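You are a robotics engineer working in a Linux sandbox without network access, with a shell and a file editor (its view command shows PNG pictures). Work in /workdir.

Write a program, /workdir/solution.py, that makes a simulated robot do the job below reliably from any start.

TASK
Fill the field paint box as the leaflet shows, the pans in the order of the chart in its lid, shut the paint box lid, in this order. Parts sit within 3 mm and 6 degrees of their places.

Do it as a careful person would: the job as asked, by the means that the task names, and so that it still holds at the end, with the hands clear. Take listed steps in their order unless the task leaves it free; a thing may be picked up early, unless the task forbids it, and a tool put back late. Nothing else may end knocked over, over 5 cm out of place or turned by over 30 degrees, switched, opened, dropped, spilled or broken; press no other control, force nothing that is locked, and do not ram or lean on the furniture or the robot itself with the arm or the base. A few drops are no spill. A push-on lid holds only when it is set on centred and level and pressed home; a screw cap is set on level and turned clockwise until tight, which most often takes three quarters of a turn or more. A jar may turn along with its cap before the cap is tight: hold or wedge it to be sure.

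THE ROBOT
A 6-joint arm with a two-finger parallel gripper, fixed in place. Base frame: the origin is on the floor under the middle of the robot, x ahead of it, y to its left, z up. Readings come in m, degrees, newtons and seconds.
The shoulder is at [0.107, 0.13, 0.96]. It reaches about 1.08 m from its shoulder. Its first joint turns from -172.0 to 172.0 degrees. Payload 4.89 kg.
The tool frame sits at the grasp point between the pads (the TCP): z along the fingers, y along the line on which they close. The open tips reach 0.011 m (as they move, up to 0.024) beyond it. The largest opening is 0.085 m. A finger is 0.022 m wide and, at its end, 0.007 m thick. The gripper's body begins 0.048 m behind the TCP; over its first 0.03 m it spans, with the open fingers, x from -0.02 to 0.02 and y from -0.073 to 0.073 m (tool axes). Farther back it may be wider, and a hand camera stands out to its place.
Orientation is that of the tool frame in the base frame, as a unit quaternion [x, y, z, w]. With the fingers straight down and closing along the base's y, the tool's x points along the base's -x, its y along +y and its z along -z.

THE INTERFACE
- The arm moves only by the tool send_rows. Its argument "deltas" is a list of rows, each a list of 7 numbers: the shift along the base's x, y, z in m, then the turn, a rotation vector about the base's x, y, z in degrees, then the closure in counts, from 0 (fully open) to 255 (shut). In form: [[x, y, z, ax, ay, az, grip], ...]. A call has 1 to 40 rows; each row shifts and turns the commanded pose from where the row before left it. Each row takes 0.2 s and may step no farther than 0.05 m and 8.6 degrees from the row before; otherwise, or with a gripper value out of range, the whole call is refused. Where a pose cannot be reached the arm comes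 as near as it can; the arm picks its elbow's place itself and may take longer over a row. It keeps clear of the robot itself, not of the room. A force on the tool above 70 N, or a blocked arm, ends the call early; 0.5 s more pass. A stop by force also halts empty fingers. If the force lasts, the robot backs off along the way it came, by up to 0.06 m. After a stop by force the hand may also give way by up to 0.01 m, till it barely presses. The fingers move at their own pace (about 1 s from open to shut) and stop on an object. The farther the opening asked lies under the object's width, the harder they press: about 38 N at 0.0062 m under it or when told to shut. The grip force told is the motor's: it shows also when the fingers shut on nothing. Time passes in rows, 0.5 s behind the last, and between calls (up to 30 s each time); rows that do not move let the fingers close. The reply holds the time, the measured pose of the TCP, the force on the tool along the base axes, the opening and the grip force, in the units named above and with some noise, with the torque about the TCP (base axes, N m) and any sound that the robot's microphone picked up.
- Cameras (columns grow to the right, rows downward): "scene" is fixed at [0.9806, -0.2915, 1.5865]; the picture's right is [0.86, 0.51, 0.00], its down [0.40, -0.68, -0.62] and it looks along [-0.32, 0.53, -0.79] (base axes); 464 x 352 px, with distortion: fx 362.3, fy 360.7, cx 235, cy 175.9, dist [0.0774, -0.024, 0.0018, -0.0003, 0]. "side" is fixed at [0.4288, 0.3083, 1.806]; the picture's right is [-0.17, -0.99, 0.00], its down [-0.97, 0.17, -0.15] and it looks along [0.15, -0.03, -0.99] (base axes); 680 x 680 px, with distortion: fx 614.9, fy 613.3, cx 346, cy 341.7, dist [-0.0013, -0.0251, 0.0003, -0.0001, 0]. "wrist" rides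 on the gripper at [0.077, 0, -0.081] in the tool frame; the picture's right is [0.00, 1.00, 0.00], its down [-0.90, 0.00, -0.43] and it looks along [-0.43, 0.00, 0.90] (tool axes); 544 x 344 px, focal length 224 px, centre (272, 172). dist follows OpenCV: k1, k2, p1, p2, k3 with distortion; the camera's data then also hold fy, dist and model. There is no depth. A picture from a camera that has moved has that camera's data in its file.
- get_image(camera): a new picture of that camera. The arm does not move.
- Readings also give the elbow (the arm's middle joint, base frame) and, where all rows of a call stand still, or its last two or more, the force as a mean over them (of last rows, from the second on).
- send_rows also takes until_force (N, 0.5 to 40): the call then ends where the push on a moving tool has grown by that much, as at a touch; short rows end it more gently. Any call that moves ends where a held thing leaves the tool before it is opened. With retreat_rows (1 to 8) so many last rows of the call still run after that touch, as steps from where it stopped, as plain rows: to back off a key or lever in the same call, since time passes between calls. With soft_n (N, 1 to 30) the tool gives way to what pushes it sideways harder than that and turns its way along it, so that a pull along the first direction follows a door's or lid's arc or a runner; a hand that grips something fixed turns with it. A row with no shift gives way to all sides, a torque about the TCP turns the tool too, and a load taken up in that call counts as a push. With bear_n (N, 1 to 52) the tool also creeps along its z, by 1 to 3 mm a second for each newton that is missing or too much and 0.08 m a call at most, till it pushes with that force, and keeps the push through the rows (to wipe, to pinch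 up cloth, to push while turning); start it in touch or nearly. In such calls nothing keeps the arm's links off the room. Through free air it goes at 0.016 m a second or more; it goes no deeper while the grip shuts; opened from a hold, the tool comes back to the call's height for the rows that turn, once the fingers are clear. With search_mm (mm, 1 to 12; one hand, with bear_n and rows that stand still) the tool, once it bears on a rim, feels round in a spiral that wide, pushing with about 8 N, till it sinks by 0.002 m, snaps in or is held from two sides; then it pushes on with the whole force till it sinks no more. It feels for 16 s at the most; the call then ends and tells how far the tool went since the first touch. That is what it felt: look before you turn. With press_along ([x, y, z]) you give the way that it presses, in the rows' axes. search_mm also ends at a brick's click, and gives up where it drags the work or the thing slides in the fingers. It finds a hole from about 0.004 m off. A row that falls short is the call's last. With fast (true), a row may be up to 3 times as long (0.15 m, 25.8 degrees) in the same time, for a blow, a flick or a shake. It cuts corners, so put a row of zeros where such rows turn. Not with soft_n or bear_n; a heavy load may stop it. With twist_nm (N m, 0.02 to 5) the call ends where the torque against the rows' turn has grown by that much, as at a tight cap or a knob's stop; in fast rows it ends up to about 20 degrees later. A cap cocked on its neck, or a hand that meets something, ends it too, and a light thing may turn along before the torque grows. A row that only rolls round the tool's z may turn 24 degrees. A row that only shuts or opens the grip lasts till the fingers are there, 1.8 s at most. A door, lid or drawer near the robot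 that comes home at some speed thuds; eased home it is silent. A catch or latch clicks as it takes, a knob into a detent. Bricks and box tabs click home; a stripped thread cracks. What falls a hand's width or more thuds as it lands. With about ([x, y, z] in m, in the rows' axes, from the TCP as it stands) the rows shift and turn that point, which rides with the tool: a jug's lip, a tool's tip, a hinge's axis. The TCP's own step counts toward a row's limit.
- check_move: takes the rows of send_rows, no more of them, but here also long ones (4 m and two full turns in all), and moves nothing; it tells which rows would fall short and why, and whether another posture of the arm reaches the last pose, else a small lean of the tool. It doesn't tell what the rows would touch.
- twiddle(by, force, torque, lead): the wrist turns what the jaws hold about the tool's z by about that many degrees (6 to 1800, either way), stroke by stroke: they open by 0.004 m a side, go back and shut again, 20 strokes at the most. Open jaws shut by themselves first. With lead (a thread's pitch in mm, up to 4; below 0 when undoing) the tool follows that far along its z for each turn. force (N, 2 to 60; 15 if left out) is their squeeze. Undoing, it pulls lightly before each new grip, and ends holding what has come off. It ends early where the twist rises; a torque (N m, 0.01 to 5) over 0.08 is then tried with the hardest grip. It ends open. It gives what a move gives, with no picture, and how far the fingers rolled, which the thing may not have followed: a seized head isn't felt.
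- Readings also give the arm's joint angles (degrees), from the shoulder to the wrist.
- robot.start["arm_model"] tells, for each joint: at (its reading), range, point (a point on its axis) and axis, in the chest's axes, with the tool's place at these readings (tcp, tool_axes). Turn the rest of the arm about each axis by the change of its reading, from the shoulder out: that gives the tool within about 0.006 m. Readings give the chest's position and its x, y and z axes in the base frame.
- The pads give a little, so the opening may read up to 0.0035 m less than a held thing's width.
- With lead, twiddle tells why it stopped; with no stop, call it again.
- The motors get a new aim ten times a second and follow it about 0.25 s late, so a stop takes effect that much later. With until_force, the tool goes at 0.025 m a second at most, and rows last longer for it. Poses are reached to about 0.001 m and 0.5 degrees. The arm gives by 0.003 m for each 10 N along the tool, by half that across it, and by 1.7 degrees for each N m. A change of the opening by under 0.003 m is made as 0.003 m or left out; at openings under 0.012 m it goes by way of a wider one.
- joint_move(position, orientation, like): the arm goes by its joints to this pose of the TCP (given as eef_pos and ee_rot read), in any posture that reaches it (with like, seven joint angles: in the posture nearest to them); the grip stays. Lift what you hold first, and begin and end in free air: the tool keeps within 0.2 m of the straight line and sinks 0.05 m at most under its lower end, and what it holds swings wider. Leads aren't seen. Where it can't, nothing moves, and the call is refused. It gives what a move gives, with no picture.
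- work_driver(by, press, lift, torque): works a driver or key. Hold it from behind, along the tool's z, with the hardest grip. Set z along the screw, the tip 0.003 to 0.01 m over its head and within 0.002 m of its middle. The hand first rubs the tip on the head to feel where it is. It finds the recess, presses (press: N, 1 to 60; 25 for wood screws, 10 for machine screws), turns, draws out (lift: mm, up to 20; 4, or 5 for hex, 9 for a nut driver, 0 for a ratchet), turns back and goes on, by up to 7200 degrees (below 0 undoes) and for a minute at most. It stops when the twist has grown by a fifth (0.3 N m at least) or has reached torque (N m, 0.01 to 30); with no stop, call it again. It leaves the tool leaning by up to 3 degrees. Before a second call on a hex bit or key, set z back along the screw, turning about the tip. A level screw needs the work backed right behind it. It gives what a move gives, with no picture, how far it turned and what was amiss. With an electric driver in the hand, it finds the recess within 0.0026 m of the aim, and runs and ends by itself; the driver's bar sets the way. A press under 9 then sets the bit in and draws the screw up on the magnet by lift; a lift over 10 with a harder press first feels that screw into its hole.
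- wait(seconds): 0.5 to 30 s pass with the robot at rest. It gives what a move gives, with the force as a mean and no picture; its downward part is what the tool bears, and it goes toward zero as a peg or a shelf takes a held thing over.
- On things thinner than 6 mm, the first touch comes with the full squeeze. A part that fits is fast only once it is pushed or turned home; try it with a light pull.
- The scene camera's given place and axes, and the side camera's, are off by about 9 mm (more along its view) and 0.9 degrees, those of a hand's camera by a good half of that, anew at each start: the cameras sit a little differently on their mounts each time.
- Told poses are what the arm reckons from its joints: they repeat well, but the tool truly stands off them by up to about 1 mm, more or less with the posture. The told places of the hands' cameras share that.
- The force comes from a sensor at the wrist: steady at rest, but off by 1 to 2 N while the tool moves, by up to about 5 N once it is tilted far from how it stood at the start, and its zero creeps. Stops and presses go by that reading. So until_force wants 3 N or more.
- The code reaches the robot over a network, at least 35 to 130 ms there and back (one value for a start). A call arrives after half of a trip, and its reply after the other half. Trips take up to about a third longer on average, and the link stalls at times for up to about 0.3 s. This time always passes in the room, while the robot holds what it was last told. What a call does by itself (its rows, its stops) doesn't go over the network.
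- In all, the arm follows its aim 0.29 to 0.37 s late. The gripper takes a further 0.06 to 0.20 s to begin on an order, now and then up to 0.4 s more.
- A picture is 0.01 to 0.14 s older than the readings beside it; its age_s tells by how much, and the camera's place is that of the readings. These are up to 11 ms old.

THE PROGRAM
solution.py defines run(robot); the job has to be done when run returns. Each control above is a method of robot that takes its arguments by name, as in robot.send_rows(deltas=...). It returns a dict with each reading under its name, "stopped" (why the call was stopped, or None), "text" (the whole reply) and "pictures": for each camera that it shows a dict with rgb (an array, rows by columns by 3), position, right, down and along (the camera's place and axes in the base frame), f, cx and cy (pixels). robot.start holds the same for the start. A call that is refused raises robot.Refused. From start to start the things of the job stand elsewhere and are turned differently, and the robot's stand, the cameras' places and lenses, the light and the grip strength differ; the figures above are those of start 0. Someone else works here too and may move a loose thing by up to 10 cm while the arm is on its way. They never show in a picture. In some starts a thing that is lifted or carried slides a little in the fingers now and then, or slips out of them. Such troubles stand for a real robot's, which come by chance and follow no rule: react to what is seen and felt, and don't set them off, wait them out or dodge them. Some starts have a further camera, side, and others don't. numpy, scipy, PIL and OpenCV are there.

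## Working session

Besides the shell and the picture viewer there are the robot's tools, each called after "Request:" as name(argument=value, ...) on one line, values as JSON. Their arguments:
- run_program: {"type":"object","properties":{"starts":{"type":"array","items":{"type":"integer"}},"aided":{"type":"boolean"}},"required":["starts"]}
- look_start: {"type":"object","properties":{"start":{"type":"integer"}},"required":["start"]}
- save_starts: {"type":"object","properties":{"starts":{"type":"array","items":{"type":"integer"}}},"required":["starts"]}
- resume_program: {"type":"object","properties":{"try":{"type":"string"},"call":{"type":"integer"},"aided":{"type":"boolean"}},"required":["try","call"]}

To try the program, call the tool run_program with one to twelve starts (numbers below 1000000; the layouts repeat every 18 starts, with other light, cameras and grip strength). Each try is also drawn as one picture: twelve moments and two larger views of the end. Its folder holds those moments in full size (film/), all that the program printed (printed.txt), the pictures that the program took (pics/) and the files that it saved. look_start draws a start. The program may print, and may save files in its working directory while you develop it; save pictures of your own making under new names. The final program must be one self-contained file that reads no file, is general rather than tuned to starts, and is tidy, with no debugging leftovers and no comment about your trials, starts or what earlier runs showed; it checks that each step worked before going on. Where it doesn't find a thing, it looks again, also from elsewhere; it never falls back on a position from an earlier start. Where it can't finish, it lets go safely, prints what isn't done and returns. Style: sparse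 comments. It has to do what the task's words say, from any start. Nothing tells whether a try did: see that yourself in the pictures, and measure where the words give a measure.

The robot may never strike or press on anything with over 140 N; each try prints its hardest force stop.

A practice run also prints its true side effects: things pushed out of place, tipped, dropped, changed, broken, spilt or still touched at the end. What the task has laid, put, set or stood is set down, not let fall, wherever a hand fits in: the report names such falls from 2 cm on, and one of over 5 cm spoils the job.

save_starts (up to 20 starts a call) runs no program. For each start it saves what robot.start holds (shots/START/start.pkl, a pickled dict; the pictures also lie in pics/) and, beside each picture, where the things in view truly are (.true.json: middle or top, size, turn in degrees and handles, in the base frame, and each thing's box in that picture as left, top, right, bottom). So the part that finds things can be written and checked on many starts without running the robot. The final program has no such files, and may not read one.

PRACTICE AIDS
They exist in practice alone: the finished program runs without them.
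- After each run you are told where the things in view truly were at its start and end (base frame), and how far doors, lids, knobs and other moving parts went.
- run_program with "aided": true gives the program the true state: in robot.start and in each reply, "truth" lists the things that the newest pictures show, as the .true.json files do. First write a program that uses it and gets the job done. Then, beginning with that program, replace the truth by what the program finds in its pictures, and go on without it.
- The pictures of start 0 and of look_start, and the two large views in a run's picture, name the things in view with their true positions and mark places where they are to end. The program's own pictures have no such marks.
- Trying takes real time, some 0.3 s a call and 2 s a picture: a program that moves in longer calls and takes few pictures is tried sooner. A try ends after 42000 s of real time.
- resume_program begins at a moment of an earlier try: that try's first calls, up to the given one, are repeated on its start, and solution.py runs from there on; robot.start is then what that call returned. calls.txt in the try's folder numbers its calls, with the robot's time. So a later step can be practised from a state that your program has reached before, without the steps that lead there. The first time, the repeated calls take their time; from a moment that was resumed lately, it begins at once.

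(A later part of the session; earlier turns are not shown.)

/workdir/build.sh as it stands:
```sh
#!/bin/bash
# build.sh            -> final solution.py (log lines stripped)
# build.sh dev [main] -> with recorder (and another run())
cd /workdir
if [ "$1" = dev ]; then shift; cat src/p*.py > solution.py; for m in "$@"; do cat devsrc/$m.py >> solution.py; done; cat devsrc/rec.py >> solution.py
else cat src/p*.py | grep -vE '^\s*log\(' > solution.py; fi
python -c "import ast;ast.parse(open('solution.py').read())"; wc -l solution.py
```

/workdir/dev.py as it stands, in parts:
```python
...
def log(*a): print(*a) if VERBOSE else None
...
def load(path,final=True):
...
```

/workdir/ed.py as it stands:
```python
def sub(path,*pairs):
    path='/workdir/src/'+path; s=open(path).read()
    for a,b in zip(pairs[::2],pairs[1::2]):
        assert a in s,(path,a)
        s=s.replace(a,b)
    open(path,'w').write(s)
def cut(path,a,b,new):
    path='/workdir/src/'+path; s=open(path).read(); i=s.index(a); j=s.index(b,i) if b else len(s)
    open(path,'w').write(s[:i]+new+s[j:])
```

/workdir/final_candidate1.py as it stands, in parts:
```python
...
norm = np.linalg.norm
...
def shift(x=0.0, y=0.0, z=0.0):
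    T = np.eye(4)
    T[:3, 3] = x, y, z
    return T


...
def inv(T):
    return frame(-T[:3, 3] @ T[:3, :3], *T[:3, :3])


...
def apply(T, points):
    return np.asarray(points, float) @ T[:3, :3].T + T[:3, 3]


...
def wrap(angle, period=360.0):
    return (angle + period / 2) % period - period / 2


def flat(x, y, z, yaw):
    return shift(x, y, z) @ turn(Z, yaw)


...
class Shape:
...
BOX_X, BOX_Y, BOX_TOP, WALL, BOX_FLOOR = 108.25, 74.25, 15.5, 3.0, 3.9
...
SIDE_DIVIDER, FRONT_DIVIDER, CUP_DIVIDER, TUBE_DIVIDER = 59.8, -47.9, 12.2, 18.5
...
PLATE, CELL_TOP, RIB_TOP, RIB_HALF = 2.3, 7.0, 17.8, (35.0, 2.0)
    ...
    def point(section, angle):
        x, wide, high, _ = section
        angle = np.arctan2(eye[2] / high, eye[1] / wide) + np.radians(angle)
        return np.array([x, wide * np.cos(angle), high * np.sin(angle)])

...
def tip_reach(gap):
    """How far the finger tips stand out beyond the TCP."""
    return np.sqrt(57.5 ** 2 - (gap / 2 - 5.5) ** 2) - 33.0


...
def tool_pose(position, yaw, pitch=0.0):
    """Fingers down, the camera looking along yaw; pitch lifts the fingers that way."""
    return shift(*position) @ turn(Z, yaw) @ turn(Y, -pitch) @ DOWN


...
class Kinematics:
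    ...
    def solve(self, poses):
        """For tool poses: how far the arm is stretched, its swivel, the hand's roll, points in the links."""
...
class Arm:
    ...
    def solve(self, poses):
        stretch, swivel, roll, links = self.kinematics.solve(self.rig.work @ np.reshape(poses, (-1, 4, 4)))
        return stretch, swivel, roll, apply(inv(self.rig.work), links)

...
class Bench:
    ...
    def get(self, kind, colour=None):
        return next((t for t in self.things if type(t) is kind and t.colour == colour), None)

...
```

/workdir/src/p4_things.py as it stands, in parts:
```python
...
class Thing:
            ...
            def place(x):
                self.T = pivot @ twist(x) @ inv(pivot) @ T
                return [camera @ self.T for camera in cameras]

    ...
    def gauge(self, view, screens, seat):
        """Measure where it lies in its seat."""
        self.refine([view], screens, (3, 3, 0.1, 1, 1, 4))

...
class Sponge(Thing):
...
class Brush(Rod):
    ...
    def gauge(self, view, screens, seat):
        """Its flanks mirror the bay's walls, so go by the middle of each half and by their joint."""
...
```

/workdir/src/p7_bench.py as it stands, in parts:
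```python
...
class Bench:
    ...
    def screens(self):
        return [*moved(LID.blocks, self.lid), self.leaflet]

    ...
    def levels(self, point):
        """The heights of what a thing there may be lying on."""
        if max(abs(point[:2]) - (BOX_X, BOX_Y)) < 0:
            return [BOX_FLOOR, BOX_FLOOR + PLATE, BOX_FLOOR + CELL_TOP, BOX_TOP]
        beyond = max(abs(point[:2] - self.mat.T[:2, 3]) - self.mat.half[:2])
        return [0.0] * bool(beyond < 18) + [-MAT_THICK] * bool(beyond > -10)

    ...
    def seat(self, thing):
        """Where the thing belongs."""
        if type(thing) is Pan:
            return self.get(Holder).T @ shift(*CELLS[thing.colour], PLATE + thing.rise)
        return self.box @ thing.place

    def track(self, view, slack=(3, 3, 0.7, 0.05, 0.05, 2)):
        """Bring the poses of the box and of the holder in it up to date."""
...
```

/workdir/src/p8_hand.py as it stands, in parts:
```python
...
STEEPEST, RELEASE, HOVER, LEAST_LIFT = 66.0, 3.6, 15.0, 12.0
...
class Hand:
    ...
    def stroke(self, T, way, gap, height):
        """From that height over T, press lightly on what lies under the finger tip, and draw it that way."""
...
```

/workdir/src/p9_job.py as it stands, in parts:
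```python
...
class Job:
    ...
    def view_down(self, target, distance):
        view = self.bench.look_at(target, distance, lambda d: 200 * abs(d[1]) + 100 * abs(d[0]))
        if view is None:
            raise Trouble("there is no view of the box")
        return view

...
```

Request:
run_program(starts=[1009,1012], aided=true)

```text
start 1009: the program ran to its end; ended at 1754 s after 785 calls; force stops 0; side effects: none; picture: runs/026_start1009/film.png
truly, at the start (base frame, m): pan holder middle [0.648, 0.549, 0.768], turned -45.0 degrees; paint pan middle [0.473, 0.554, 0.746], turned 85.0 degrees; paint pan middle [0.785, 0.089, 0.757], turned -147.0 degrees; paint pan middle [0.863, 0.213, 0.757], turned -160.0 degrees; paint pan middle [0.886, 0.434, 0.754], turned -27.0 degrees; paint pan middle [0.91, -0.074, 0.746], turned -116.0 degrees; paint pan middle [0.385, 0.503, 0.746], turned 23.0 degrees; paint pan middle [1.026, 0.281, 0.757], turned 60.0 degrees; paint pan middle [0.605, 0.455, 0.757], turned 5.0 degrees; paint pan middle [0.942, 0.417, 0.746], turned -75.0 degrees; paint pan middle [0.655, 0.226, 0.757], turned 1.0 degrees; paint pan middle [0.511, 0.593, 0.75], turned 144.0 degrees; paint pan middle [0.897, 0.01, 0.757], turned 53.0 degrees; travel brush middle [1.002, 0.238, 0.762], turned -45.0 degrees; gouache tube middle [0.905, 0.179, 0.757], turned -121.0 degrees; small sponge middle [0.94, 0.119, 0.759], turned 38.0 degrees
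truly, at the end (base frame, m): pan holder middle [0.723, 0.323, 0.764], turned -45.0 degrees; paint pan middle [0.697, 0.39, 0.764], turned 135.0 degrees; paint pan middle [0.716, 0.372, 0.764], turned -45.0 degrees; paint pan middle [0.734, 0.354, 0.764], turned -45.0 degrees; paint pan middle [0.753, 0.335, 0.764], turned 135.0 degrees; paint pan middle [0.771, 0.317, 0.764], turned -45.0 degrees; paint pan middle [0.79, 0.298, 0.764], turned -45.0 degrees; paint pan middle [0.655, 0.348, 0.764], turned 135.0 degrees; paint pan middle [0.674, 0.33, 0.764], turned 134.0 degrees; paint pan middle [0.692, 0.312, 0.764], turned -45.0 degrees; paint pan middle [0.711, 0.293, 0.764], turned -45.0 degrees; paint pan middle [0.729, 0.275, 0.764], turned 135.0 degrees; paint pan middle [0.748, 0.256, 0.764], turned -45.0 degrees; travel brush middle [0.656, 0.286, 0.761], turned -46.0 degrees; gouache tube middle [0.732, 0.213, 0.761], turned -46.0 degrees; small sponge middle [0.778, 0.227, 0.763], turned -45.0 degrees
The box is filled and shut.
cpu 273 calls 785 views 191

start 1012: the program ran to its end; ended at 1263 s after 626 calls; force stops 0; side effects: none; picture: runs/026_start1012/film.png
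truly, at the start (base frame, m): pan holder middle [0.726, -0.401, 0.768], turned -135.0 degrees; paint pan middle [0.739, -0.248, 0.752], turned 5.0 degrees; paint pan middle [0.28, -0.638, 0.757], turned -159.0 degrees; paint pan middle [0.303, -0.489, 0.757], turned -146.0 degrees; paint pan middle [0.579, -0.639, 0.757], turned -171.0 degrees; paint pan middle [0.185, -0.579, 0.757], turned 158.0 degrees; paint pan middle [0.613, -0.21, 0.757], turned -135.0 degrees; paint pan middle [0.375, -0.706, 0.757], turned -113.0 degrees; paint pan middle [0.571, -0.252, 0.757], turned -135.0 degrees; paint pan middle [0.38, -0.619, 0.757], turned -75.0 degrees; paint pan middle [0.298, -0.55, 0.757], turned 99.0 degrees; paint pan middle [0.675, -0.313, 0.757], turned 34.0 degrees; paint pan middle [0.287, -0.86, 0.746], turned -45.0 degrees; travel brush middle [0.415, -0.754, 0.762], turned -135.0 degrees; gouache tube middle [0.315, -0.688, 0.757], turned 74.0 degrees; small sponge middle [0.215, -0.744, 0.748], turned 152.0 degrees
truly, at the end (base frame, m): pan holder middle [0.501, -0.475, 0.764], turned -135.0 degrees; paint pan middle [0.569, -0.45, 0.764], turned 45.0 degrees; paint pan middle [0.55, -0.469, 0.764], turned -135.0 degrees; paint pan middle [0.531, -0.487, 0.764], turned -135.0 degrees; paint pan middle [0.513, -0.506, 0.764], turned -135.0 degrees; paint pan middle [0.494, -0.524, 0.764], turned -135.0 degrees; paint pan middle [0.476, -0.542, 0.764], turned -135.0 degrees; paint pan middle [0.526, -0.408, 0.764], turned -135.0 degrees; paint pan middle [0.507, -0.426, 0.764], turned -135.0 degrees; paint pan middle [0.49, -0.445, 0.764], turned 45.0 degrees; paint pan middle [0.47, -0.463, 0.764], turned -135.0 degrees; paint pan middle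 [0.452, -0.481, 0.764], turned 45.0 degrees; paint pan middle [0.434, -0.5, 0.764], turned -135.0 degrees; travel brush middle [0.465, -0.41, 0.761], turned -136.0 degrees; gouache tube middle [0.389, -0.485, 0.761], turned -136.0 degrees; small sponge middle [0.405, -0.53, 0.763], turned 45.0 degrees
The box is filled and shut.
cpu 138 calls 626 views 148
```

```bash
cd /workdir && for s in 1009 1012; do echo "== $s"; awk '/plan paint tube/{f=1} f' runs/026_start$s/log.txt | grep -vE "track|final paint pan|press 0" | cut -c1-150; done; python3 verdict.py 026
```

```text
== 1009
c675 v170 plan paint tube None 2.69 14.00 30.00 False
c679 v171 pregrasp 0.87 [-0.0 0.2 -0.0] [-0.0 0.0 0.0]
c682 v171 gripped 14.80 16.60 [-0.1 0.4 0.9] 14.00 14.00
c683 v172 held 0.73 [-0.6 0.0 0.0] [0.0 -0.0 0.1] 14.80 16.60
c683 v172 held 0.73 [-0.4 0.0 -0.1] [0.0 0.8 0.1] 14.80 16.60
c684 v172 drop 8.51 0.30 [0.1 0.0 0.0]
c684 v172 EXP tips were 15.69 0.12
c686 v173 held 0.86 [0.7 0.1 -0.5] [-0.0 2.6 0.0] 14.80 15.90
c686 v173 drop 8.51 0.30 [0.1 0.0 0.0]
c686 v173 EXP tips were 16.57 0.12
c690 v173 down False [-0.2 0.3 1.0] [0.2 0.1 0.4] 7.66
c695 v174 verify 1.00 [-0.2 1.3 0.0] (1.30 0.91)
c697 v175 EXP sponge [0.0 3.1 0.0]
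c701 v177 final water cup None 0.78 [0.1 -0.3 0.1] (0.33 1.57)
c701 v177 final sponge None 1.00 [0.8 2.9 -0.2] (2.99 1.36)
c703 v178 verify 1.00 [0.0 3.2 -0.3] (3.21 1.73)
c703 v178 final brush None 1.00 [0.0 -2.6 0.0] (2.56 0.96)
c705 v179 verify 1.00 [-0.0 -1.2 0.0] (1.24 1.12)
c705 v179 final paint tube None 1.00 [-1.0 1.7 0.5] (2.00 1.20)
c705 v179 box [0.9 -0.3 0.0] [-0.1 0.1 -0.0]
c709 v181 == sponge None (None [83.4 -14.6 14.7] 0.99 2 True 0.00)
c709 v181 plan sponge None 0.00 44 60 False
c712 v182 pregrasp 1.00 [-0.8 0.0 -0.0] [0.0 0.0 -0.3]
c715 v182 gripped 33.60 3.10 [0.2 0.4 2.3] 44 44
c716 v183 held 0.60 [0.8 0.0 -0.0] [-0.0 -0.0 0.2] 33.60 3.10
c716 v183 held 0.60 [0.8 0.0 -0.1] [-0.1 -0.5 0.2] 33.60 3.10
c717 v183 TROUBLE it could not be lifted
c724 v185 == sponge None (None [82.9 -14.6 14.7] 0.97 2 True 0.00)
c724 v185 plan sponge None 0.00 44 60 False
c727 v186 pregrasp 1.00 [-0.6 0.2 0.0] [-0.0 0.0 -0.3]
c730 v186 gripped 33.20 3.60 [-0.7 -0.5 3.1] 44 44
c731 v187 held 0.64 [0.5 0.1 -0.0] [0.0 -0.0 0.1] 33.20 3.60
c731 v187 held 0.64 [0.6 0.1 -0.0] [-0.0 0.2 0.0] 33.20 3.60
c732 v187 drop 0.64 0.30 [0.0 0.1 -0.0]
c734 v188 held 0.64 [0.3 0.0 0.8] [0.0 4.1 -0.0] 33.20 3.40
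c734 v188 SLID
c734 v188 drop 1.77 0.30 [-0.0 4.3 0.0]
c741 v188 down False [0.4 -0.3 -0.2] [-0.4 0.2 -0.1] 9.83
c745 v189 verify 1.00 [1.0 0.5 0.1] (1.08 0.82)
c754 v190 lid open 0.09
c784 v190 feel True 0.75 [0.0 0.1 2.9]
== 1012
c499 v128 plan paint tube None 2.96 14.00 30.00 False
c502 v129 pregrasp 0.93 [-0.1 -0.1 0.0] [0.1 -0.0 0.2]
c505 v129 gripped 14.70 18.70 [0.0 -0.2 0.4] 14.00 14.00
c506 v130 held 0.63 [0.2 0.1 -0.0] [-0.0 0.0 -0.5] 14.70 18.70
c506 v130 held 0.65 [-0.0 0.1 0.5] [-0.0 -0.0 -0.5] 14.70 18.70
c507 v130 drop 8.01 0.30 [-0.2 0.0 0.0]
c507 v130 EXP tips were 16.23 0.12
c510 v131 held 0.83 [0.8 0.0 -0.4] [-0.0 3.0 -0.1] 14.70 18.50
c510 v131 drop 8.01 0.30 [-0.2 0.0 0.0]
c510 v131 EXP tips were 16.30 0.13
c513 v131 down False [-0.3 -0.2 0.9] [0.0 -0.1 0.2] 7.89
c518 v132 verify 1.00 [0.1 0.7 0.0] (0.70 1.02)
c520 v133 EXP sponge [1.7 -0.6 -0.0]
c538 v133 stroke [0.0 4.5 0.0] -3.91 [-0.1 -0.0 2.7] 0 0.00
c546 v135 final water cup None 0.43 [1.7 0.4 0.3] (1.74 0.64)
c546 v135 final sponge None 1.00 [1.9 4.1 -0.0] (4.54 0.82)
c548 v136 verify 1.00 [1.7 4.1 -0.0] (4.45 0.89)
c548 v136 final brush None 1.00 [-0.0 0.6 -0.0] (0.61 0.16)
c548 v136 final paint tube None 1.00 [-0.1 0.6 -0.1] (0.58 1.38)
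c548 v136 box [0.1 0.5 0.1] [-0.1 -0.0 0.1]
c552 v138 == sponge None (None [83.8 -13.0 14.7] 0.95 2 True 0.00)
c552 v138 plan sponge None 15.00 44.00 54.00 [200.0 -10.0 8.5]
c555 v139 pregrasp 1.00 [-0.3 -0.1 -0.0] [0.0 0.0 0.1]
c558 v139 gripped 35.70 8.30 [0.2 0.5 2.2] 44.00 44.00
c559 v140 held 0.59 [1.9 0.0 0.5] [0.2 -0.0 -0.7] 35.70 8.30
c559 v140 held 0.58 [2.2 0.0 -0.2] [0.6 1.2 -0.6] 35.70 8.30
c560 v140 TROUBLE it could not be lifted
c567 v142 == sponge None (None [66.4 -13.1 21.5] 0.86 2 False 31.24)
c567 v142 plan sponge None 19.38 44 54 False
c570 v143 pregrasp 0.92 [-0.6 0.2 -0.7] [1.1 2.1 1.0]
c573 v143 gripped 33.30 4.20 [-0.1 -1.8 1.1] 44 44
c574 v144 held 0.54 [-0.6 -0.0 -0.2] [-0.4 0.1 1.1] 33.30 4.20
c574 v144 held 0.55 [-0.2 -0.1 -0.6] [-1.1 -2.5 1.5] 33.30 4.20
c575 v144 drop 1.21 0.30 [-0.0 2.1 -0.0]
c577 v145 held 0.68 [0.5 -0.1 0.4] [-0.4 3.8 0.0] 33.30 3.60
c577 v145 drop 1.21 0.30 [-0.0 2.1 -0.0]
c581 v145 down False [-0.0 0.1 1.0] [0.1 -0.1 0.2] 10.39
c585 v146 verify 0.97 [0.8 0.4 -0.1] (0.93 1.46)
c594 v147 lid open 0.05
c625 v147 feel True 0.84 [0.0 0.0 5.3]
1009  holder [0.  0.1] z13.0 0 sponge [0.4 1.2] z12.0 0 brush [ 0.2 -0.2] z10.0 -1 tube [-0.9  1.9] z10.0 -1 | pans 12 max [ 0.4  1.  13.   1.   0. ]
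1012  holder [-0.7  0.8] z13.0 0 sponge [-0.3  1.9] z12.0 0 brush [-0.5  1.9] z10.0 0 tube [-0.2  1.2] z10.0 -1 | pans 12 max [ 0.4  0.4 13.   0.   0. ]
```

```bash
cd /workdir && cat > t_a.py <<'E'
from dev import *
for s,a,b in ((1009,713,719),(1012,556,562)):
    L=pickle.load(open(f'runs/026_start{s}/log.pkl','rb'))
    for i in range(a,b):
        n,kw,r=L['calls'][i]
        if n=='send_rows': print(i+1,len(kw['deltas']),np.sum(kw['deltas'],0)[:3].round(4),kw['deltas'][0][6],r['stopped'],r['finger_gap'],r['finger_force'],r['contact_force'],r.get('heard'))
E
timeout 300 python3 t_a.py; grep -h "TROUBLE" runs/02[1-4]_start*/log.txt | sed -E 's/^c[0-9]+ v[0-9]+ //' | sort | uniq -c; grep -h -A4 "plan sponge" runs/02[1-4]_start*/log.txt | grep gripped | cut -c1-60
```

```text
714 8 [-0.    0.   -0.02] 75 None 0.0604 0.0 [0.0, 0.2, 0.9] None
715 3 [0 0 0] 159 None 0.0336 3.1 [0.3, 0.3, 3.0] None
717 5 [0.   0.   0.02] 159 stopped in row 5: the held thing left the tool; the commanded pose is now the measured one 0.032 0.0 [0.0, 1.0, 0.3] None
718 3 [ 0. -0. -0.] 159 None 0.032 0.1 [0.0, 0.7, 0.5] None
719 4 [0.   0.   0.01] 159 None 0.032 0.0 [0.0, 0.2, 1.0] None
557 7 [ 0.    0.   -0.01] 93 None 0.0539 0.0 [0.0, 0.0, 0.6] None
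558 3 [0 0 0] 159 None 0.0357 8.3 [-0.1, 0.3, 0.9] None
560 5 [ 0.   -0.    0.02] 159 stopped in row 5: the held thing left the tool; the commanded pose is now the measured one 0.0318 0.0 [0.5, 0.5, 0.1] None
561 3 [0. 0. 0.] 159 None 0.0318 0.1 [-0.1, 0.4, 0.3] None
562 4 [0.   0.   0.01] 159 None 0.0318 0.1 [0.1, 0.4, 0.3] None
      1 TROUBLE a move was cut short (stopped in row 10: the held thing left the tool; the commanded pose is now the measured one)
      1 TROUBLE a move was cut short (stopped in row 11: the held thing left the tool; the commanded pose is now the measured one)
      1 TROUBLE a move was cut short (stopped in row 12: the held thing left the tool; the commanded pose is now the measured one)
      1 TROUBLE a move was cut short (stopped in row 15: the held thing left the tool; the commanded pose is now the measured one)
      1 TROUBLE a move was cut short (stopped in row 17: the held thing left the tool; the commanded pose is now the measured one)
      1 TROUBLE a move was cut short (stopped in row 18: the held thing left the tool; the commanded pose is now the measured one)
      1 TROUBLE a move was cut short (stopped in row 21: the held thing left the tool; the commanded pose is now the measured one)
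      1 TROUBLE a move was cut short (stopped in row 9: the held thing left the tool; the commanded pose is now the measured one)
      2 TROUBLE gave up
     10 TROUBLE it cannot be gripped
      3 TROUBLE it could not be lifted
      1 TROUBLE it does not go down
      1 TROUBLE it is not where it was
      1 TROUBLE it slipped out
      4 TROUBLE the grip did not hold
c495 v134 gripped 33.20 3.70 [0.0 0.1 2.1] 44 44
c424 v113 gripped 33.70 2.90 [-1.4 -0.7 0.3] 44 44
c488 v135 gripped 34.10 3.30 [-0.7 -0.7 1.4] 44 44
c523 v140 gripped 33.10 3.00 [0.0 -0.5 2.2] 44 44
c454 v128 gripped 27.50 12.00 [-0.2 -0.5 0.5] 34.00 34.00
c474 v133 gripped 37.20 5.70 [-0.8 -0.8 1.5] 44 44
c489 v137 gripped 31.50 5.30 [-0.3 -0.2 0.8] 44 44
c462 v125 gripped 33.50 4.40 [-0.5 0.6 1.7] 44 44
c520 v139 gripped 33.60 3.30 [0.2 0.0 1.6] 44 44
c438 v117 gripped 33.60 2.70 [-0.2 0.6 1.7] 44 44
c462 v123 gripped 31.90 4.50 [2.5 -1.5 0.7] 44 44
c515 v138 gripped 33.50 2.80 [-0.6 -0.5 2.1] 44 44
c417 v113 gripped 22.10 7.60 [-0.8 -0.6 0.2] 34.00 34.00
c437 v118 gripped 32.60 3.60 [-0.5 -1.2 -0.5] 44 44
c437 v117 gripped 34.10 3.50 [-0.3 0.3 1.4] 44 44
c445 v119 gripped 34.10 3.50 [-0.1 0.2 1.1] 44 44
c468 v125 gripped 34.10 4.10 [-0.3 0.1 1.0] 44 44
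c455 v123 gripped 39.30 13.60 [-0.4 0.3 0.8] 44 44
c460 v125 gripped 23.90 7.30 [0.2 -0.1 1.5] 34.00 34.00
c481 v130 gripped 41.60 0.20 [-0.3 -0.5 1.5] 44 44
c494 v133 gripped 41.60 0.00 [-0.6 0.0 1.6] 44 44
c507 v136 gripped 29.20 15.60 [-0.2 -0.1 1.7] 44 44
c520 v139 gripped 34.00 11.50 [-0.4 -0.5 1.1] 44 44
c540 v145 gripped 32.80 2.40 [-0.1 -0.3 1.5] 44 44
c407 v113 gripped 34.00 3.30 [-0.6 -0.0 1.0] 44 44
c411 v113 gripped 33.60 4.00 [-0.1 -0.1 2.0] 44 44
```

```bash
cd /workdir && python3 - <<'E'
from ed import *
sub('p7_bench.py','''            return [BOX_FLOOR, BOX_FLOOR + PLATE, BOX_FLOOR + CELL_TOP, BOX_TOP]
''','''            plate = [BOX_FLOOR + PLATE] * bool(point[0] < SIDE_DIVIDER and point[1] > FRONT_DIVIDER)
            return [BOX_FLOOR, *plate, BOX_FLOOR + CELL_TOP, BOX_TOP]
''')
E
cat > devsrc/exp4.py <<'E'


# ---- dev experiment: measure the sponge after the tube, then push it unknown to the program
_check = Job.check_box


def _push_and_check(self):
    sponge = copy.copy(self.bench.get(Sponge))
    view = self.view_down(sponge.at, 140)
    self.bench.track(view)
    sponge.gauge(view, self.bench.screens(), None)
    log("EXP sponge", sponge.at - self.bench.seat(sponge)[:3, 3])
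    poses = [tool_pose(sponge.at + (8.5 + tip_reach(0)) * Z, yaw) for yaw in (0, 180)]
    self.hand.stroke(min(poses, key=lambda T: abs(self.arm.solve(T)[2][0])), 3.5 * Y, 0, HOVER + 3)
    _check(self)


Job.check_box = _push_and_check
E
./build.sh dev exp4
```

```text
2439 solution.py
```

Request:
run_program(starts=[1009,1012], aided=true)

```text
start 1009: the program ran to its end; ended at 1594 s after 696 calls; force stops 0; side effects: none; picture: runs/027_start1009/film.png
truly, at the start (base frame, m): pan holder middle [0.648, 0.549, 0.768], turned -45.0 degrees; paint pan middle [0.473, 0.554, 0.746], turned 85.0 degrees; paint pan middle [0.785, 0.089, 0.757], turned -147.0 degrees; paint pan middle [0.863, 0.213, 0.757], turned -160.0 degrees; paint pan middle [0.886, 0.434, 0.754], turned -27.0 degrees; paint pan middle [0.91, -0.074, 0.746], turned -116.0 degrees; paint pan middle [0.385, 0.503, 0.746], turned 23.0 degrees; paint pan middle [1.026, 0.281, 0.757], turned 60.0 degrees; paint pan middle [0.605, 0.455, 0.757], turned 5.0 degrees; paint pan middle [0.942, 0.417, 0.746], turned -75.0 degrees; paint pan middle [0.655, 0.226, 0.757], turned 1.0 degrees; paint pan middle [0.511, 0.593, 0.75], turned 144.0 degrees; paint pan middle [0.897, 0.01, 0.757], turned 53.0 degrees; travel brush middle [1.002, 0.238, 0.762], turned -45.0 degrees; gouache tube middle [0.905, 0.179, 0.757], turned -121.0 degrees; small sponge middle [0.94, 0.119, 0.759], turned 38.0 degrees
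truly, at the end (base frame, m): pan holder middle [0.722, 0.324, 0.764], turned -45.0 degrees; paint pan middle [0.697, 0.391, 0.764], turned 135.0 degrees; paint pan middle [0.716, 0.373, 0.764], turned -45.0 degrees; paint pan middle [0.734, 0.354, 0.764], turned -45.0 degrees; paint pan middle [0.752, 0.336, 0.764], turned 135.0 degrees; paint pan middle [0.771, 0.317, 0.764], turned -45.0 degrees; paint pan middle [0.79, 0.299, 0.764], turned -45.0 degrees; paint pan middle [0.655, 0.348, 0.764], turned 136.0 degrees; paint pan middle [0.673, 0.33, 0.764], turned 135.0 degrees; paint pan middle [0.691, 0.312, 0.764], turned -45.0 degrees; paint pan middle [0.71, 0.294, 0.764], turned -45.0 degrees; paint pan middle [0.729, 0.275, 0.764], turned 135.0 degrees; paint pan middle [0.748, 0.256, 0.764], turned -45.0 degrees; travel brush middle [0.657, 0.289, 0.761], turned -45.0 degrees; gouache tube middle [0.732, 0.212, 0.761], turned -46.0 degrees; small sponge middle [0.776, 0.228, 0.763], turned -45.0 degrees
The box is filled and shut.
cpu 258 calls 696 views 165

start 1012: the program ran to its end; ended at 1337 s after 653 calls; force stops 0; side effects: none; picture: runs/027_start1012/film.png
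truly, at the start (base frame, m): pan holder middle [0.726, -0.401, 0.768], turned -135.0 degrees; paint pan middle [0.739, -0.248, 0.752], turned 5.0 degrees; paint pan middle [0.28, -0.638, 0.757], turned -159.0 degrees; paint pan middle [0.303, -0.489, 0.757], turned -146.0 degrees; paint pan middle [0.579, -0.639, 0.757], turned -171.0 degrees; paint pan middle [0.185, -0.579, 0.757], turned 158.0 degrees; paint pan middle [0.613, -0.21, 0.757], turned -135.0 degrees; paint pan middle [0.375, -0.706, 0.757], turned -113.0 degrees; paint pan middle [0.571, -0.252, 0.757], turned -135.0 degrees; paint pan middle [0.38, -0.619, 0.757], turned -75.0 degrees; paint pan middle [0.298, -0.55, 0.757], turned 99.0 degrees; paint pan middle [0.675, -0.313, 0.757], turned 34.0 degrees; paint pan middle [0.287, -0.86, 0.746], turned -45.0 degrees; travel brush middle [0.415, -0.754, 0.762], turned -135.0 degrees; gouache tube middle [0.315, -0.688, 0.757], turned 74.0 degrees; small sponge middle [0.215, -0.744, 0.748], turned 152.0 degrees
truly, at the end (base frame, m): pan holder middle [0.501, -0.475, 0.764], turned -135.0 degrees; paint pan middle [0.568, -0.45, 0.764], turned 45.0 degrees; paint pan middle [0.55, -0.468, 0.764], turned -136.0 degrees; paint pan middle [0.531, -0.486, 0.764], turned -136.0 degrees; paint pan middle [0.513, -0.505, 0.764], turned -136.0 degrees; paint pan middle [0.494, -0.524, 0.764], turned -135.0 degrees; paint pan middle [0.476, -0.542, 0.764], turned -135.0 degrees; paint pan middle [0.526, -0.408, 0.764], turned -135.0 degrees; paint pan middle [0.508, -0.426, 0.764], turned -135.0 degrees; paint pan middle [0.489, -0.445, 0.764], turned 45.0 degrees; paint pan middle [0.47, -0.463, 0.764], turned -136.0 degrees; paint pan middle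 [0.452, -0.481, 0.764], turned 45.0 degrees; paint pan middle [0.434, -0.5, 0.764], turned -135.0 degrees; travel brush middle [0.463, -0.41, 0.761], turned -135.0 degrees; gouache tube middle [0.39, -0.485, 0.761], turned -135.0 degrees; small sponge middle [0.405, -0.528, 0.763], turned -135.0 degrees
The box is filled and shut.
cpu 168 calls 653 views 158
```

```bash
cd /workdir && for s in 1009 1012; do echo "== $s"; grep -A12 "plan sponge" runs/027_start$s/log.txt | grep -m1 verify; awk '/plan paint tube/{f=1} f' runs/027_start$s/log.txt | grep -vE "track|final paint pan|press 0| held " | cut -c1-150; done; python3 verdict.py 027
```

```text
== 1009
c564 v144 plan paint tube None 2.82 14.00 30.00 False
c568 v145 pregrasp 0.93 [0.2 0.1 0.0] [-0.0 0.2 -0.3]
c571 v145 gripped 14.80 17.60 [-0.1 -0.1 1.2] 14.00 14.00
c573 v146 drop 9.55 1.50 [-0.3 0.0 0.0]
c575 v147 drop 9.55 1.50 [-0.3 0.0 0.0]
c578 v147 down False [0.5 -0.4 -0.3] [0.5 0.2 -0.1] 5.45
c583 v148 verify 0.97 [0.2 0.6 0.5] (0.82 0.64)
c585 v149 EXP sponge [0.1 3.6 0.0]
c604 v149 stroke [0.0 3.5 0.0] -4.85 [-0.5 0.1 4.3] 0 0.00
c612 v151 final water cup None 0.81 [0.6 0.3 -0.1] (0.69 1.73)
c612 v151 final sponge None 1.00 [0.9 5.3 -0.2] (5.35 2.30)
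c614 v152 verify 0.57 [0.9 -3.8 0.1] (3.89 2.10)
c614 v152 final brush None 1.00 [-1.0 0.5 -0.0] (1.14 0.44)
c614 v152 final paint tube None 0.97 [0.0 -0.3 0.2] (0.33 2.81)
c614 v152 box [0.5 0.3 0.2] [-0.1 0.0 0.1]
c618 v154 == sponge None (None [83.9 -11.6 12.4] 0.94 2 True 0.00)
c618 v154 plan sponge None 0.00 34.00 50.00 [200.0 -10.0 8.5]
c621 v155 pregrasp 0.79 [-0.2 -0.6 0.0] [0.0 -0.0 1.2]
c624 v155 gripped 24.40 4.40 [-0.6 -0.0 2.4] 34.00 34.00
c626 v156 drop 0.62 0.30 [0.1 0.0 -0.0]
c628 v157 drop 0.62 0.30 [0.1 0.0 -0.0]
c631 v157 down False [-0.3 0.1 0.3] [-0.4 0.2 -0.5] 10.98
c638 v159 == sponge None (None [199.8 -10.0 8.5] 0.96 2 True 0.00)
c638 v159 plan sponge None 0.00 44 60 False
c641 v160 pregrasp 1.00 [0.1 0.4 -0.0] [-0.0 0.0 -0.2]
c644 v160 gripped 33.60 3.20 [-0.2 0.3 2.2] 44 44
c646 v161 drop 0.63 0.30 [-0.0 0.1 -0.0]
c648 v162 drop 0.63 0.30 [-0.0 0.1 -0.0]
c651 v162 down False [0.6 0.3 0.4] [-0.0 0.4 0.5] 10.97
c655 v163 verify 1.00 [-0.2 0.2 -0.2] (0.32 0.52)
c664 v164 lid open 0.10
c695 v164 feel True 0.59 [-0.7 0.5 5.7]
== 1012
c480 v127 plan paint tube None 2.91 14.00 30.00 False
c483 v128 pregrasp 0.95 [-0.3 -0.0 -0.0] [-0.1 -0.0 0.4]
c486 v128 gripped 14.70 18.60 [0.1 -0.3 0.4] 14.00 14.00
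c488 v129 drop 9.07 1.50 [-0.1 0.1 -0.0]
c490 v130 drop 9.07 1.50 [-0.1 0.1 -0.0]
c493 v130 down False [0.3 0.2 -0.3] [-0.1 0.5 0.0] 5.93
c498 v131 verify 0.97 [-0.3 0.5 -0.3] (0.67 0.88)
c500 v132 EXP sponge [-1.2 -0.2 0.2]
c520 v132 stroke [0.0 3.5 0.0] -4.59 [0.3 -0.4 2.9] 0 0.00
c528 v134 final water cup None 0.44 [1.5 1.1 -0.0] (1.86 0.80)
c528 v134 final sponge None 1.00 [0.1 3.3 0.2] (3.30 1.07)
c530 v135 verify 1.00 [-0.1 3.2 0.2] (3.26 1.37)
c530 v135 final brush None 1.00 [1.0 -1.8 0.0] (2.06 0.54)
c530 v135 final paint tube None 1.00 [-0.6 0.3 -0.2] (0.69 0.90)
c530 v135 box [0.4 0.2 0.2] [-0.1 -0.0 0.1]
c534 v137 == sponge None (None [82.7 -13.9 13.5] 0.93 2 False 11.69)
c534 v137 plan sponge None 0.94 44 60 False
c537 v138 pregrasp 1.00 [-0.6 -0.3 -0.1] [0.5 -0.2 0.1]
c540 v138 gripped 42.00 0.00 [-0.0 0.0 1.6] 44 44
c541 v138 TROUBLE the grip did not hold
c547 v140 == sponge None (None [82.4 -14.1 14.1] 1.00 2 False 1.39)
c547 v140 plan sponge None 14.50 44.00 60.00 [200.0 -10.0 8.5]
c550 v141 pregrasp 1.00 [-0.2 -0.1 0.3] [0.8 1.3 1.5]
c553 v141 gripped 33.30 3.30 [0.3 0.0 2.0] 44.00 44.00
c555 v142 drop 0.95 0.30 [-0.0 1.2 -0.0]
c557 v143 drop 0.95 0.30 [-0.0 1.2 -0.0]
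c561 v143 down False [0.0 -0.2 2.0] [0.5 -0.1 1.0] 10.65
c568 v145 == sponge None (None [201.0 -10.1 8.5] 0.92 2 True 0.00)
c568 v145 plan sponge None 0.00 44 60 False
c571 v146 pregrasp 1.00 [0.4 -0.2 -0.0] [-0.0 0.0 -0.6]
c574 v146 gripped 28.30 13.90 [0.0 -0.8 1.4] 44 44
c575 v146 TROUBLE the grip did not hold
c581 v148 == sponge None (None [201.4 -10.5 8.5] 0.98 2 True 0.00)
c581 v148 plan sponge None 0.00 44 60 False
c584 v149 pregrasp 1.00 [0.2 0.2 -0.0] [0.0 0.0 0.6]
c587 v149 gripped 33.30 5.50 [0.3 -0.4 1.6] 44 44
c589 v150 TROUBLE it could not be lifted
c596 v152 == sponge None (None [201.3 -10.6 8.5] 0.98 2 True 0.00)
c596 v152 plan sponge None 0.00 44 60 False
c599 v153 pregrasp 1.00 [0.4 -0.0 -0.0] [0.0 0.0 -0.2]
c602 v153 gripped 31.50 4.90 [0.1 0.1 1.9] 44 44
c604 v154 drop 0.63 0.30 [0.0 -0.1 0.0]
c606 v155 drop 0.63 0.30 [-0.0 -0.1 0.0]
c609 v155 down False [-0.0 0.1 -0.3] [-0.2 0.1 0.1] 10.97
c613 v156 verify 1.00 [-0.6 0.0 0.0] (0.60 0.92)
c622 v157 lid open 0.04
c652 v157 feel True 0.75 [0.3 -0.2 3.0]
1009  holder [-0.7  0.8] z13.0 0 sponge [-1.   1.2] z12.0 0 brush [-1.2  2.6] z10.0 0 tube [-0.2  1.2] z10.0 -1 | pans 12 max [ 1.1  1.  13.   1.   0. ]
1012  holder [-1.4  0.1] z13.0 0 sponge [-1.7  0.5] z12.0 0 brush [ 0.9 -0.9] z10.0 0 tube [-0.9  0.5] z10.0 0 | pans 12 max [ 1.1  1.  13.   1.   0. ]
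```

```bash
cd /workdir && cat > t_a.py <<'E'
from dev import *
for r in ('026_start1009','027_start1009'):
    L=pickle.load(open(f'runs/{r}/log.pkl','rb'))
    h=[t for t in L['start']['truth'] if t['name']=='pan holder'][0]
    W=flat(1000*h['centre'][0],1000*h['centre'][1],751,h['yaw'])@shift(235.4,-119.9,0)
    print(r); prev=None
    for i,c in enumerate(L['calls']):
        if c[0]=='get_image' and c[2].get('truth'):
            for t in c[2]['truth']:
                p=apply(inv(W),1000*np.array(t['centre']))
                if t['name']=='small sponge' and norm(p-Sponge.place[:3,3])<12:
                    print('  call',i+1,(p-Sponge.place[:3,3]).round(1),wrap(t['yaw']-h['yaw'],180),t['tilt'],t['size'],t['foot_top_z'])
    del L
E
timeout 400 python3 t_a.py; awk '/plan sponge/{f=1} f' runs/027_start1009/log.txt | grep -vE "track|final paint pan|press 0" | cut -c1-130 | head -48
```

```text
026_start1009
  call 579 [ 0.4  1.2 -0.4] 0.0 0 [0.034, 0.044, 0.017] [0.755, 0.772]
  call 582 [ 0.4  1.2 -0.4] 0.0 0 [0.034, 0.044, 0.017] [0.755, 0.772]
  call 585 [ 0.4  1.2 -0.4] 0.0 0 [0.034, 0.044, 0.017] [0.755, 0.772]
  call 588 [ 0.4  1.2 -0.4] 0.0 0 [0.034, 0.044, 0.017] [0.755, 0.772]
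  call 592 [ 0.4  1.2 -0.4] 0.0 0 [0.034, 0.044, 0.017] [0.755, 0.772]
  call 598 [ 0.4  1.2 -0.4] 0.0 0 [0.034, 0.044, 0.017] [0.755, 0.772]
  call 600 [ 0.4  1.2 -0.4] 0.0 0 [0.034, 0.044, 0.017] [0.755, 0.772]
  call 603 [ 0.4  1.2 -0.4] 0.0 0 [0.034, 0.044, 0.017] [0.755, 0.772]
  call 607 [ 0.4  1.2 -0.4] 0.0 0 [0.034, 0.044, 0.017] [0.755, 0.772]
  call 613 [ 0.4  1.2 -0.4] 0.0 0 [0.034, 0.044, 0.017] [0.755, 0.772]
  call 615 [ 0.4  1.2 -0.4] 0.0 0 [0.034, 0.044, 0.017] [0.755, 0.772]
  call 618 [ 0.4  1.2 -0.4] 0.0 0 [0.034, 0.044, 0.017] [0.755, 0.772]
  call 622 [ 0.4  1.2 -0.4] 0.0 0 [0.034, 0.044, 0.017] [0.755, 0.772]
  call 625 [ 0.4  1.2 -0.4] 0.0 0 [0.034, 0.044, 0.017] [0.755, 0.772]
  call 633 [ 0.4  1.2 -0.4] 0.0 0 [0.034, 0.044, 0.017] [0.755, 0.772]
  call 651 [ 0.4  1.2 -0.4] 0.0 0 [0.034, 0.044, 0.017] [0.755, 0.772]
  call 671 [-0.3  1.9 -0.4] 0.0 0 [0.034, 0.044, 0.017] [0.755, 0.772]
  call 673 [-0.3  1.9 -0.4] 0.0 0 [0.034, 0.044, 0.017] [0.755, 0.772]
  call 675 [-0.3  1.9 -0.4] 0.0 0 [0.034, 0.044, 0.017] [0.755, 0.772]
  call 679 [-0.3  1.9 -0.4] 0.0 0 [0.034, 0.044, 0.017] [0.755, 0.772]
  call 683 [-0.3  1.9 -0.4] 0.0 0 [0.034, 0.044, 0.017] [0.755, 0.772]
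  call 686 [-0.3  1.9 -0.4] 0.0 0 [0.034, 0.044, 0.017] [0.755, 0.772]
  call 695 [-0.3  3.3 -0.4] 2.0 0 [0.034, 0.044, 0.017] [0.755, 0.772]
  call 697 [-0.3  3.3 -0.4] 2.0 0 [0.034, 0.044, 0.017] [0.755, 0.772]
  call 699 [-0.3  3.3 -0.4] 2.0 0 [0.034, 0.044, 0.017] [0.755, 0.772]
  call 701 [-0.3  3.3 -0.4] 2.0 0 [0.034, 0.044, 0.017] [0.755, 0.772]
  call 703 [-0.3  3.3 -0.4] 2.0 0 [0.034, 0.044, 0.017] [0.755, 0.772]
  call 705 [-0.3  3.3 -0.4] 2.0 0 [0.034, 0.044, 0.017] [0.755, 0.772]
  call 707 [-0.3  3.3 -0.4] 2.0 0 [0.034, 0.044, 0.017] [0.755, 0.772]
  call 709 [-0.3  3.3 -0.4] 2.0 0 [0.034, 0.044, 0.017] [0.755, 0.772]
  call 712 [-0.3  3.3 -0.4] 2.0 0 [0.034, 0.044, 0.017] [0.755, 0.772]
  call 716 [-1.   4.1 -0.4] 1.0 0 [0.034, 0.044, 0.017] [0.755, 0.772]
  call 722 [-1.   4.1 -0.4] 1.0 0 [0.034, 0.044, 0.017] [0.755, 0.772]
  call 724 [-1.   4.1 -0.4] 1.0 0 [0.034, 0.044, 0.017] [0.755, 0.772]
  call 727 [-1.   4.1 -0.4] 1.0 0 [0.034, 0.044, 0.017] [0.755, 0.772]
  call 731 [-1.   5.5 -0.4] 0.0 0 [0.034, 0.044, 0.017] [0.755, 0.772]
  call 745 [ 0.4  1.2 -0.4] 0.0 0 [0.034, 0.044, 0.017] [0.755, 0.772]
  call 754 [ 0.4  1.2 -0.4] 0.0 0 [0.034, 0.044, 0.017] [0.755, 0.772]
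027_start1009
  call 502 [-0.3  0.5 -0.4] 0.0 0 [0.034, 0.044, 0.017] [0.755, 0.772]
  call 505 [-0.3  0.5 -0.4] 0.0 0 [0.034, 0.044, 0.017] [0.755, 0.772]
  call 507 [-0.3  0.5 -0.4] 0.0 0 [0.034, 0.044, 0.017] [0.755, 0.772]
  call 510 [-0.3  0.5 -0.4] 0.0 0 [0.034, 0.044, 0.017] [0.755, 0.772]
  call 514 [-0.3  0.5 -0.4] 0.0 0 [0.034, 0.044, 0.017] [0.755, 0.772]
  call 517 [-0.3  0.5 -0.4] 0.0 0 [0.034, 0.044, 0.017] [0.755, 0.772]
  call 525 [-0.3  0.5 -0.4] 0.0 0 [0.034, 0.044, 0.017] [0.755, 0.772]
  call 543 [-0.3  0.5 -0.4] 0.0 0 [0.034, 0.044, 0.017] [0.755, 0.772]
  call 560 [-0.3  0.5 -0.4] 0.0 0 [0.034, 0.044, 0.017] [0.755, 0.772]
  call 562 [-0.3  0.5 -0.4] 0.0 0 [0.034, 0.044, 0.017] [0.755, 0.772]
  call 564 [-0.3  0.5 -0.4] 0.0 0 [0.034, 0.044, 0.017] [0.755, 0.772]
  call 568 [-0.3  0.5 -0.4] 0.0 0 [0.034, 0.044, 0.017] [0.755, 0.772]
  call 572 [-0.3  0.5 -0.4] 0.0 0 [0.034, 0.044, 0.017] [0.755, 0.772]
  call 575 [-0.3  0.5 -0.4] 0.0 0 [0.034, 0.044, 0.017] [0.755, 0.772]
  call 583 [-1.   4.1 -0.4] 3.0 0 [0.034, 0.044, 0.017] [0.755, 0.772]
  call 585 [-1.   4.1 -0.4] 3.0 0 [0.034, 0.044, 0.017] [0.755, 0.772]
  call 610 [-1.   6.9 -0.4] 3.0 0 [0.034, 0.044, 0.017] [0.755, 0.772]
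  call 612 [-1.   6.9 -0.4] 3.0 0 [0.034, 0.044, 0.017] [0.755, 0.772]
  call 614 [-1.   6.9 -0.4] 3.0 0 [0.034, 0.044, 0.017] [0.755, 0.772]
  call 616 [-1.   6.9 -0.4] 3.0 0 [0.034, 0.044, 0.017] [0.755, 0.772]
  call 618 [-1.   6.9 -0.4] 3.0 0 [0.034, 0.044, 0.017] [0.755, 0.772]
  call 621 [-1.   6.9 -0.4] 3.0 0 [0.034, 0.044, 0.017] [0.755, 0.772]
  call 625 [-1.   6.9 -0.4] 4.0 0 [0.034, 0.044, 0.017] [0.755, 0.772]
  call 655 [-1.   1.2 -0.4] 0.0 0 [0.034, 0.044, 0.017] [0.755, 0.772]
  call 664 [-1.   1.2 -0.4] 0.0 0 [0.034, 0.044, 0.017] [0.755, 0.772]
c482 v130 plan sponge None 0.00 44 60 False
c485 v131 pregrasp 1.00 [-0.3 -0.2 -0.0] [-0.0 -0.0 0.3]
c488 v131 gripped 33.60 3.10 [0.0 0.3 2.8] 44 44
c489 v132 held 0.55 [0.2 0.0 0.0] [0.0 0.0 -0.0] 33.60 3.10
c489 v132 held 0.59 [-0.4 0.0 0.9] [0.0 2.1 -0.0] 33.60 3.10
c490 v132 drop 0.69 0.30 [0.3 -0.1 -0.0]
c492 v133 held 0.63 [0.7 -0.0 -0.3] [-0.0 0.5 -0.2] 33.60 2.70
c492 v133 drop 0.69 0.30 [0.3 -0.1 0.0]
c498 v133 down False [0.3 -1.0 0.2] [0.2 -0.0 -0.2] 10.91
c502 v134 verify 0.98 [0.3 0.1 0.0] (0.37 0.17)
c507 v136 == brush None (None [235.2 149.8 10.8] 0.92 2 False 0.78)
c507 v136 plan brush None 19.97 11.00 27.00 False
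c510 v137 pregrasp 0.92 [-0.4 -0.0 0.0] [-0.0 -0.1 -0.4]
c513 v137 gripped 12.00 16.50 [0.0 0.1 1.6] 11.00 11.00
c514 v138 held 0.81 [0.0 0.0 -0.0] [0.0 0.1 0.2] 12.00 16.50
c514 v138 held 0.84 [-1.5 0.0 -0.5] [-0.0 1.9 0.3] 12.00 16.50
c515 v138 drop 8.22 0.30 [0.2 0.2 0.0]
c517 v139 held 0.72 [-1.8 -0.7 4.2] [0.0 -4.7 -0.1] 12.00 16.10
c517 v139 SLID
c517 v139 drop 10.85 0.30 [0.2 5.0 0.0]
c520 v139 down False [0.0 -0.8 -1.0] [0.2 0.3 0.4] 4.15
c525 v140 verify 1.00 [2.0 -2.5 -0.0] (3.21 0.64)
c537 v140 stroke [0.0 5.0 0.0] -0.26 [-1.1 0.5 5.5] 0 0.06
c543 v141 verify 1.00 [2.5 2.0 -0.0] (3.19 0.60)
c554 v141 stroke [-2.5 -0.0 -0.0] 0.18 [-0.8 0.4 3.8] 0 0.07
c560 v142 verify 1.00 [-0.5 1.2 -0.0] (1.26 0.50)
c564 v144 == paint tube None (None [208.1 39.4 6.2] 0.99 2 False 2.82)
c564 v144 plan paint tube None 2.82 14.00 30.00 False
c568 v145 pregrasp 0.93 [0.2 0.1 0.0] [-0.0 0.2 -0.3]
c571 v145 gripped 14.80 17.60 [-0.1 -0.1 1.2] 14.00 14.00
c572 v146 held 0.68 [-0.3 -0.0 0.0] [-0.0 0.0 -0.1] 14.80 17.60
c572 v146 held 0.70 [-0.3 -0.0 0.2] [0.1 0.4 -0.1] 14.80 17.60
c573 v146 drop 9.55 1.50 [-0.3 0.0 0.0]
c575 v147 held 0.83 [0.8 0.0 -0.4] [-0.0 2.3 -0.1] 14.80 17.90
c575 v147 drop 9.55 1.50 [-0.3 0.0 0.0]
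c578 v147 down False [0.5 -0.4 -0.3] [0.5 0.2 -0.1] 5.45
c583 v148 verify 0.97 [0.2 0.6 0.5] (0.82 0.64)
c585 v149 EXP sponge [0.1 3.6 0.0]
c604 v149 stroke [0.0 3.5 0.0] -4.85 [-0.5 0.1 4.3] 0 0.00
c612 v151 final water cup None 0.81 [0.6 0.3 -0.1] (0.69 1.73)
c612 v151 final sponge None 1.00 [0.9 5.3 -0.2] (5.35 2.30)
c614 v152 verify 0.57 [0.9 -3.8 0.1] (3.89 2.10)
c614 v152 final brush None 1.00 [-1.0 0.5 -0.0] (1.14 0.44)
c614 v152 final paint tube None 0.97 [0.0 -0.3 0.2] (0.33 2.81)
c614 v152 box [0.5 0.3 0.2] [-0.1 0.0 0.1]
c618 v154 == sponge None (None [83.9 -11.6 12.4] 0.94 2 True 0.00)
c618 v154 plan sponge None 0.00 34.00 50.00 [200.0 -10.0 8.5]
c621 v155 pregrasp 0.79 [-0.2 -0.6 0.0] [0.0 -0.0 1.2]
```

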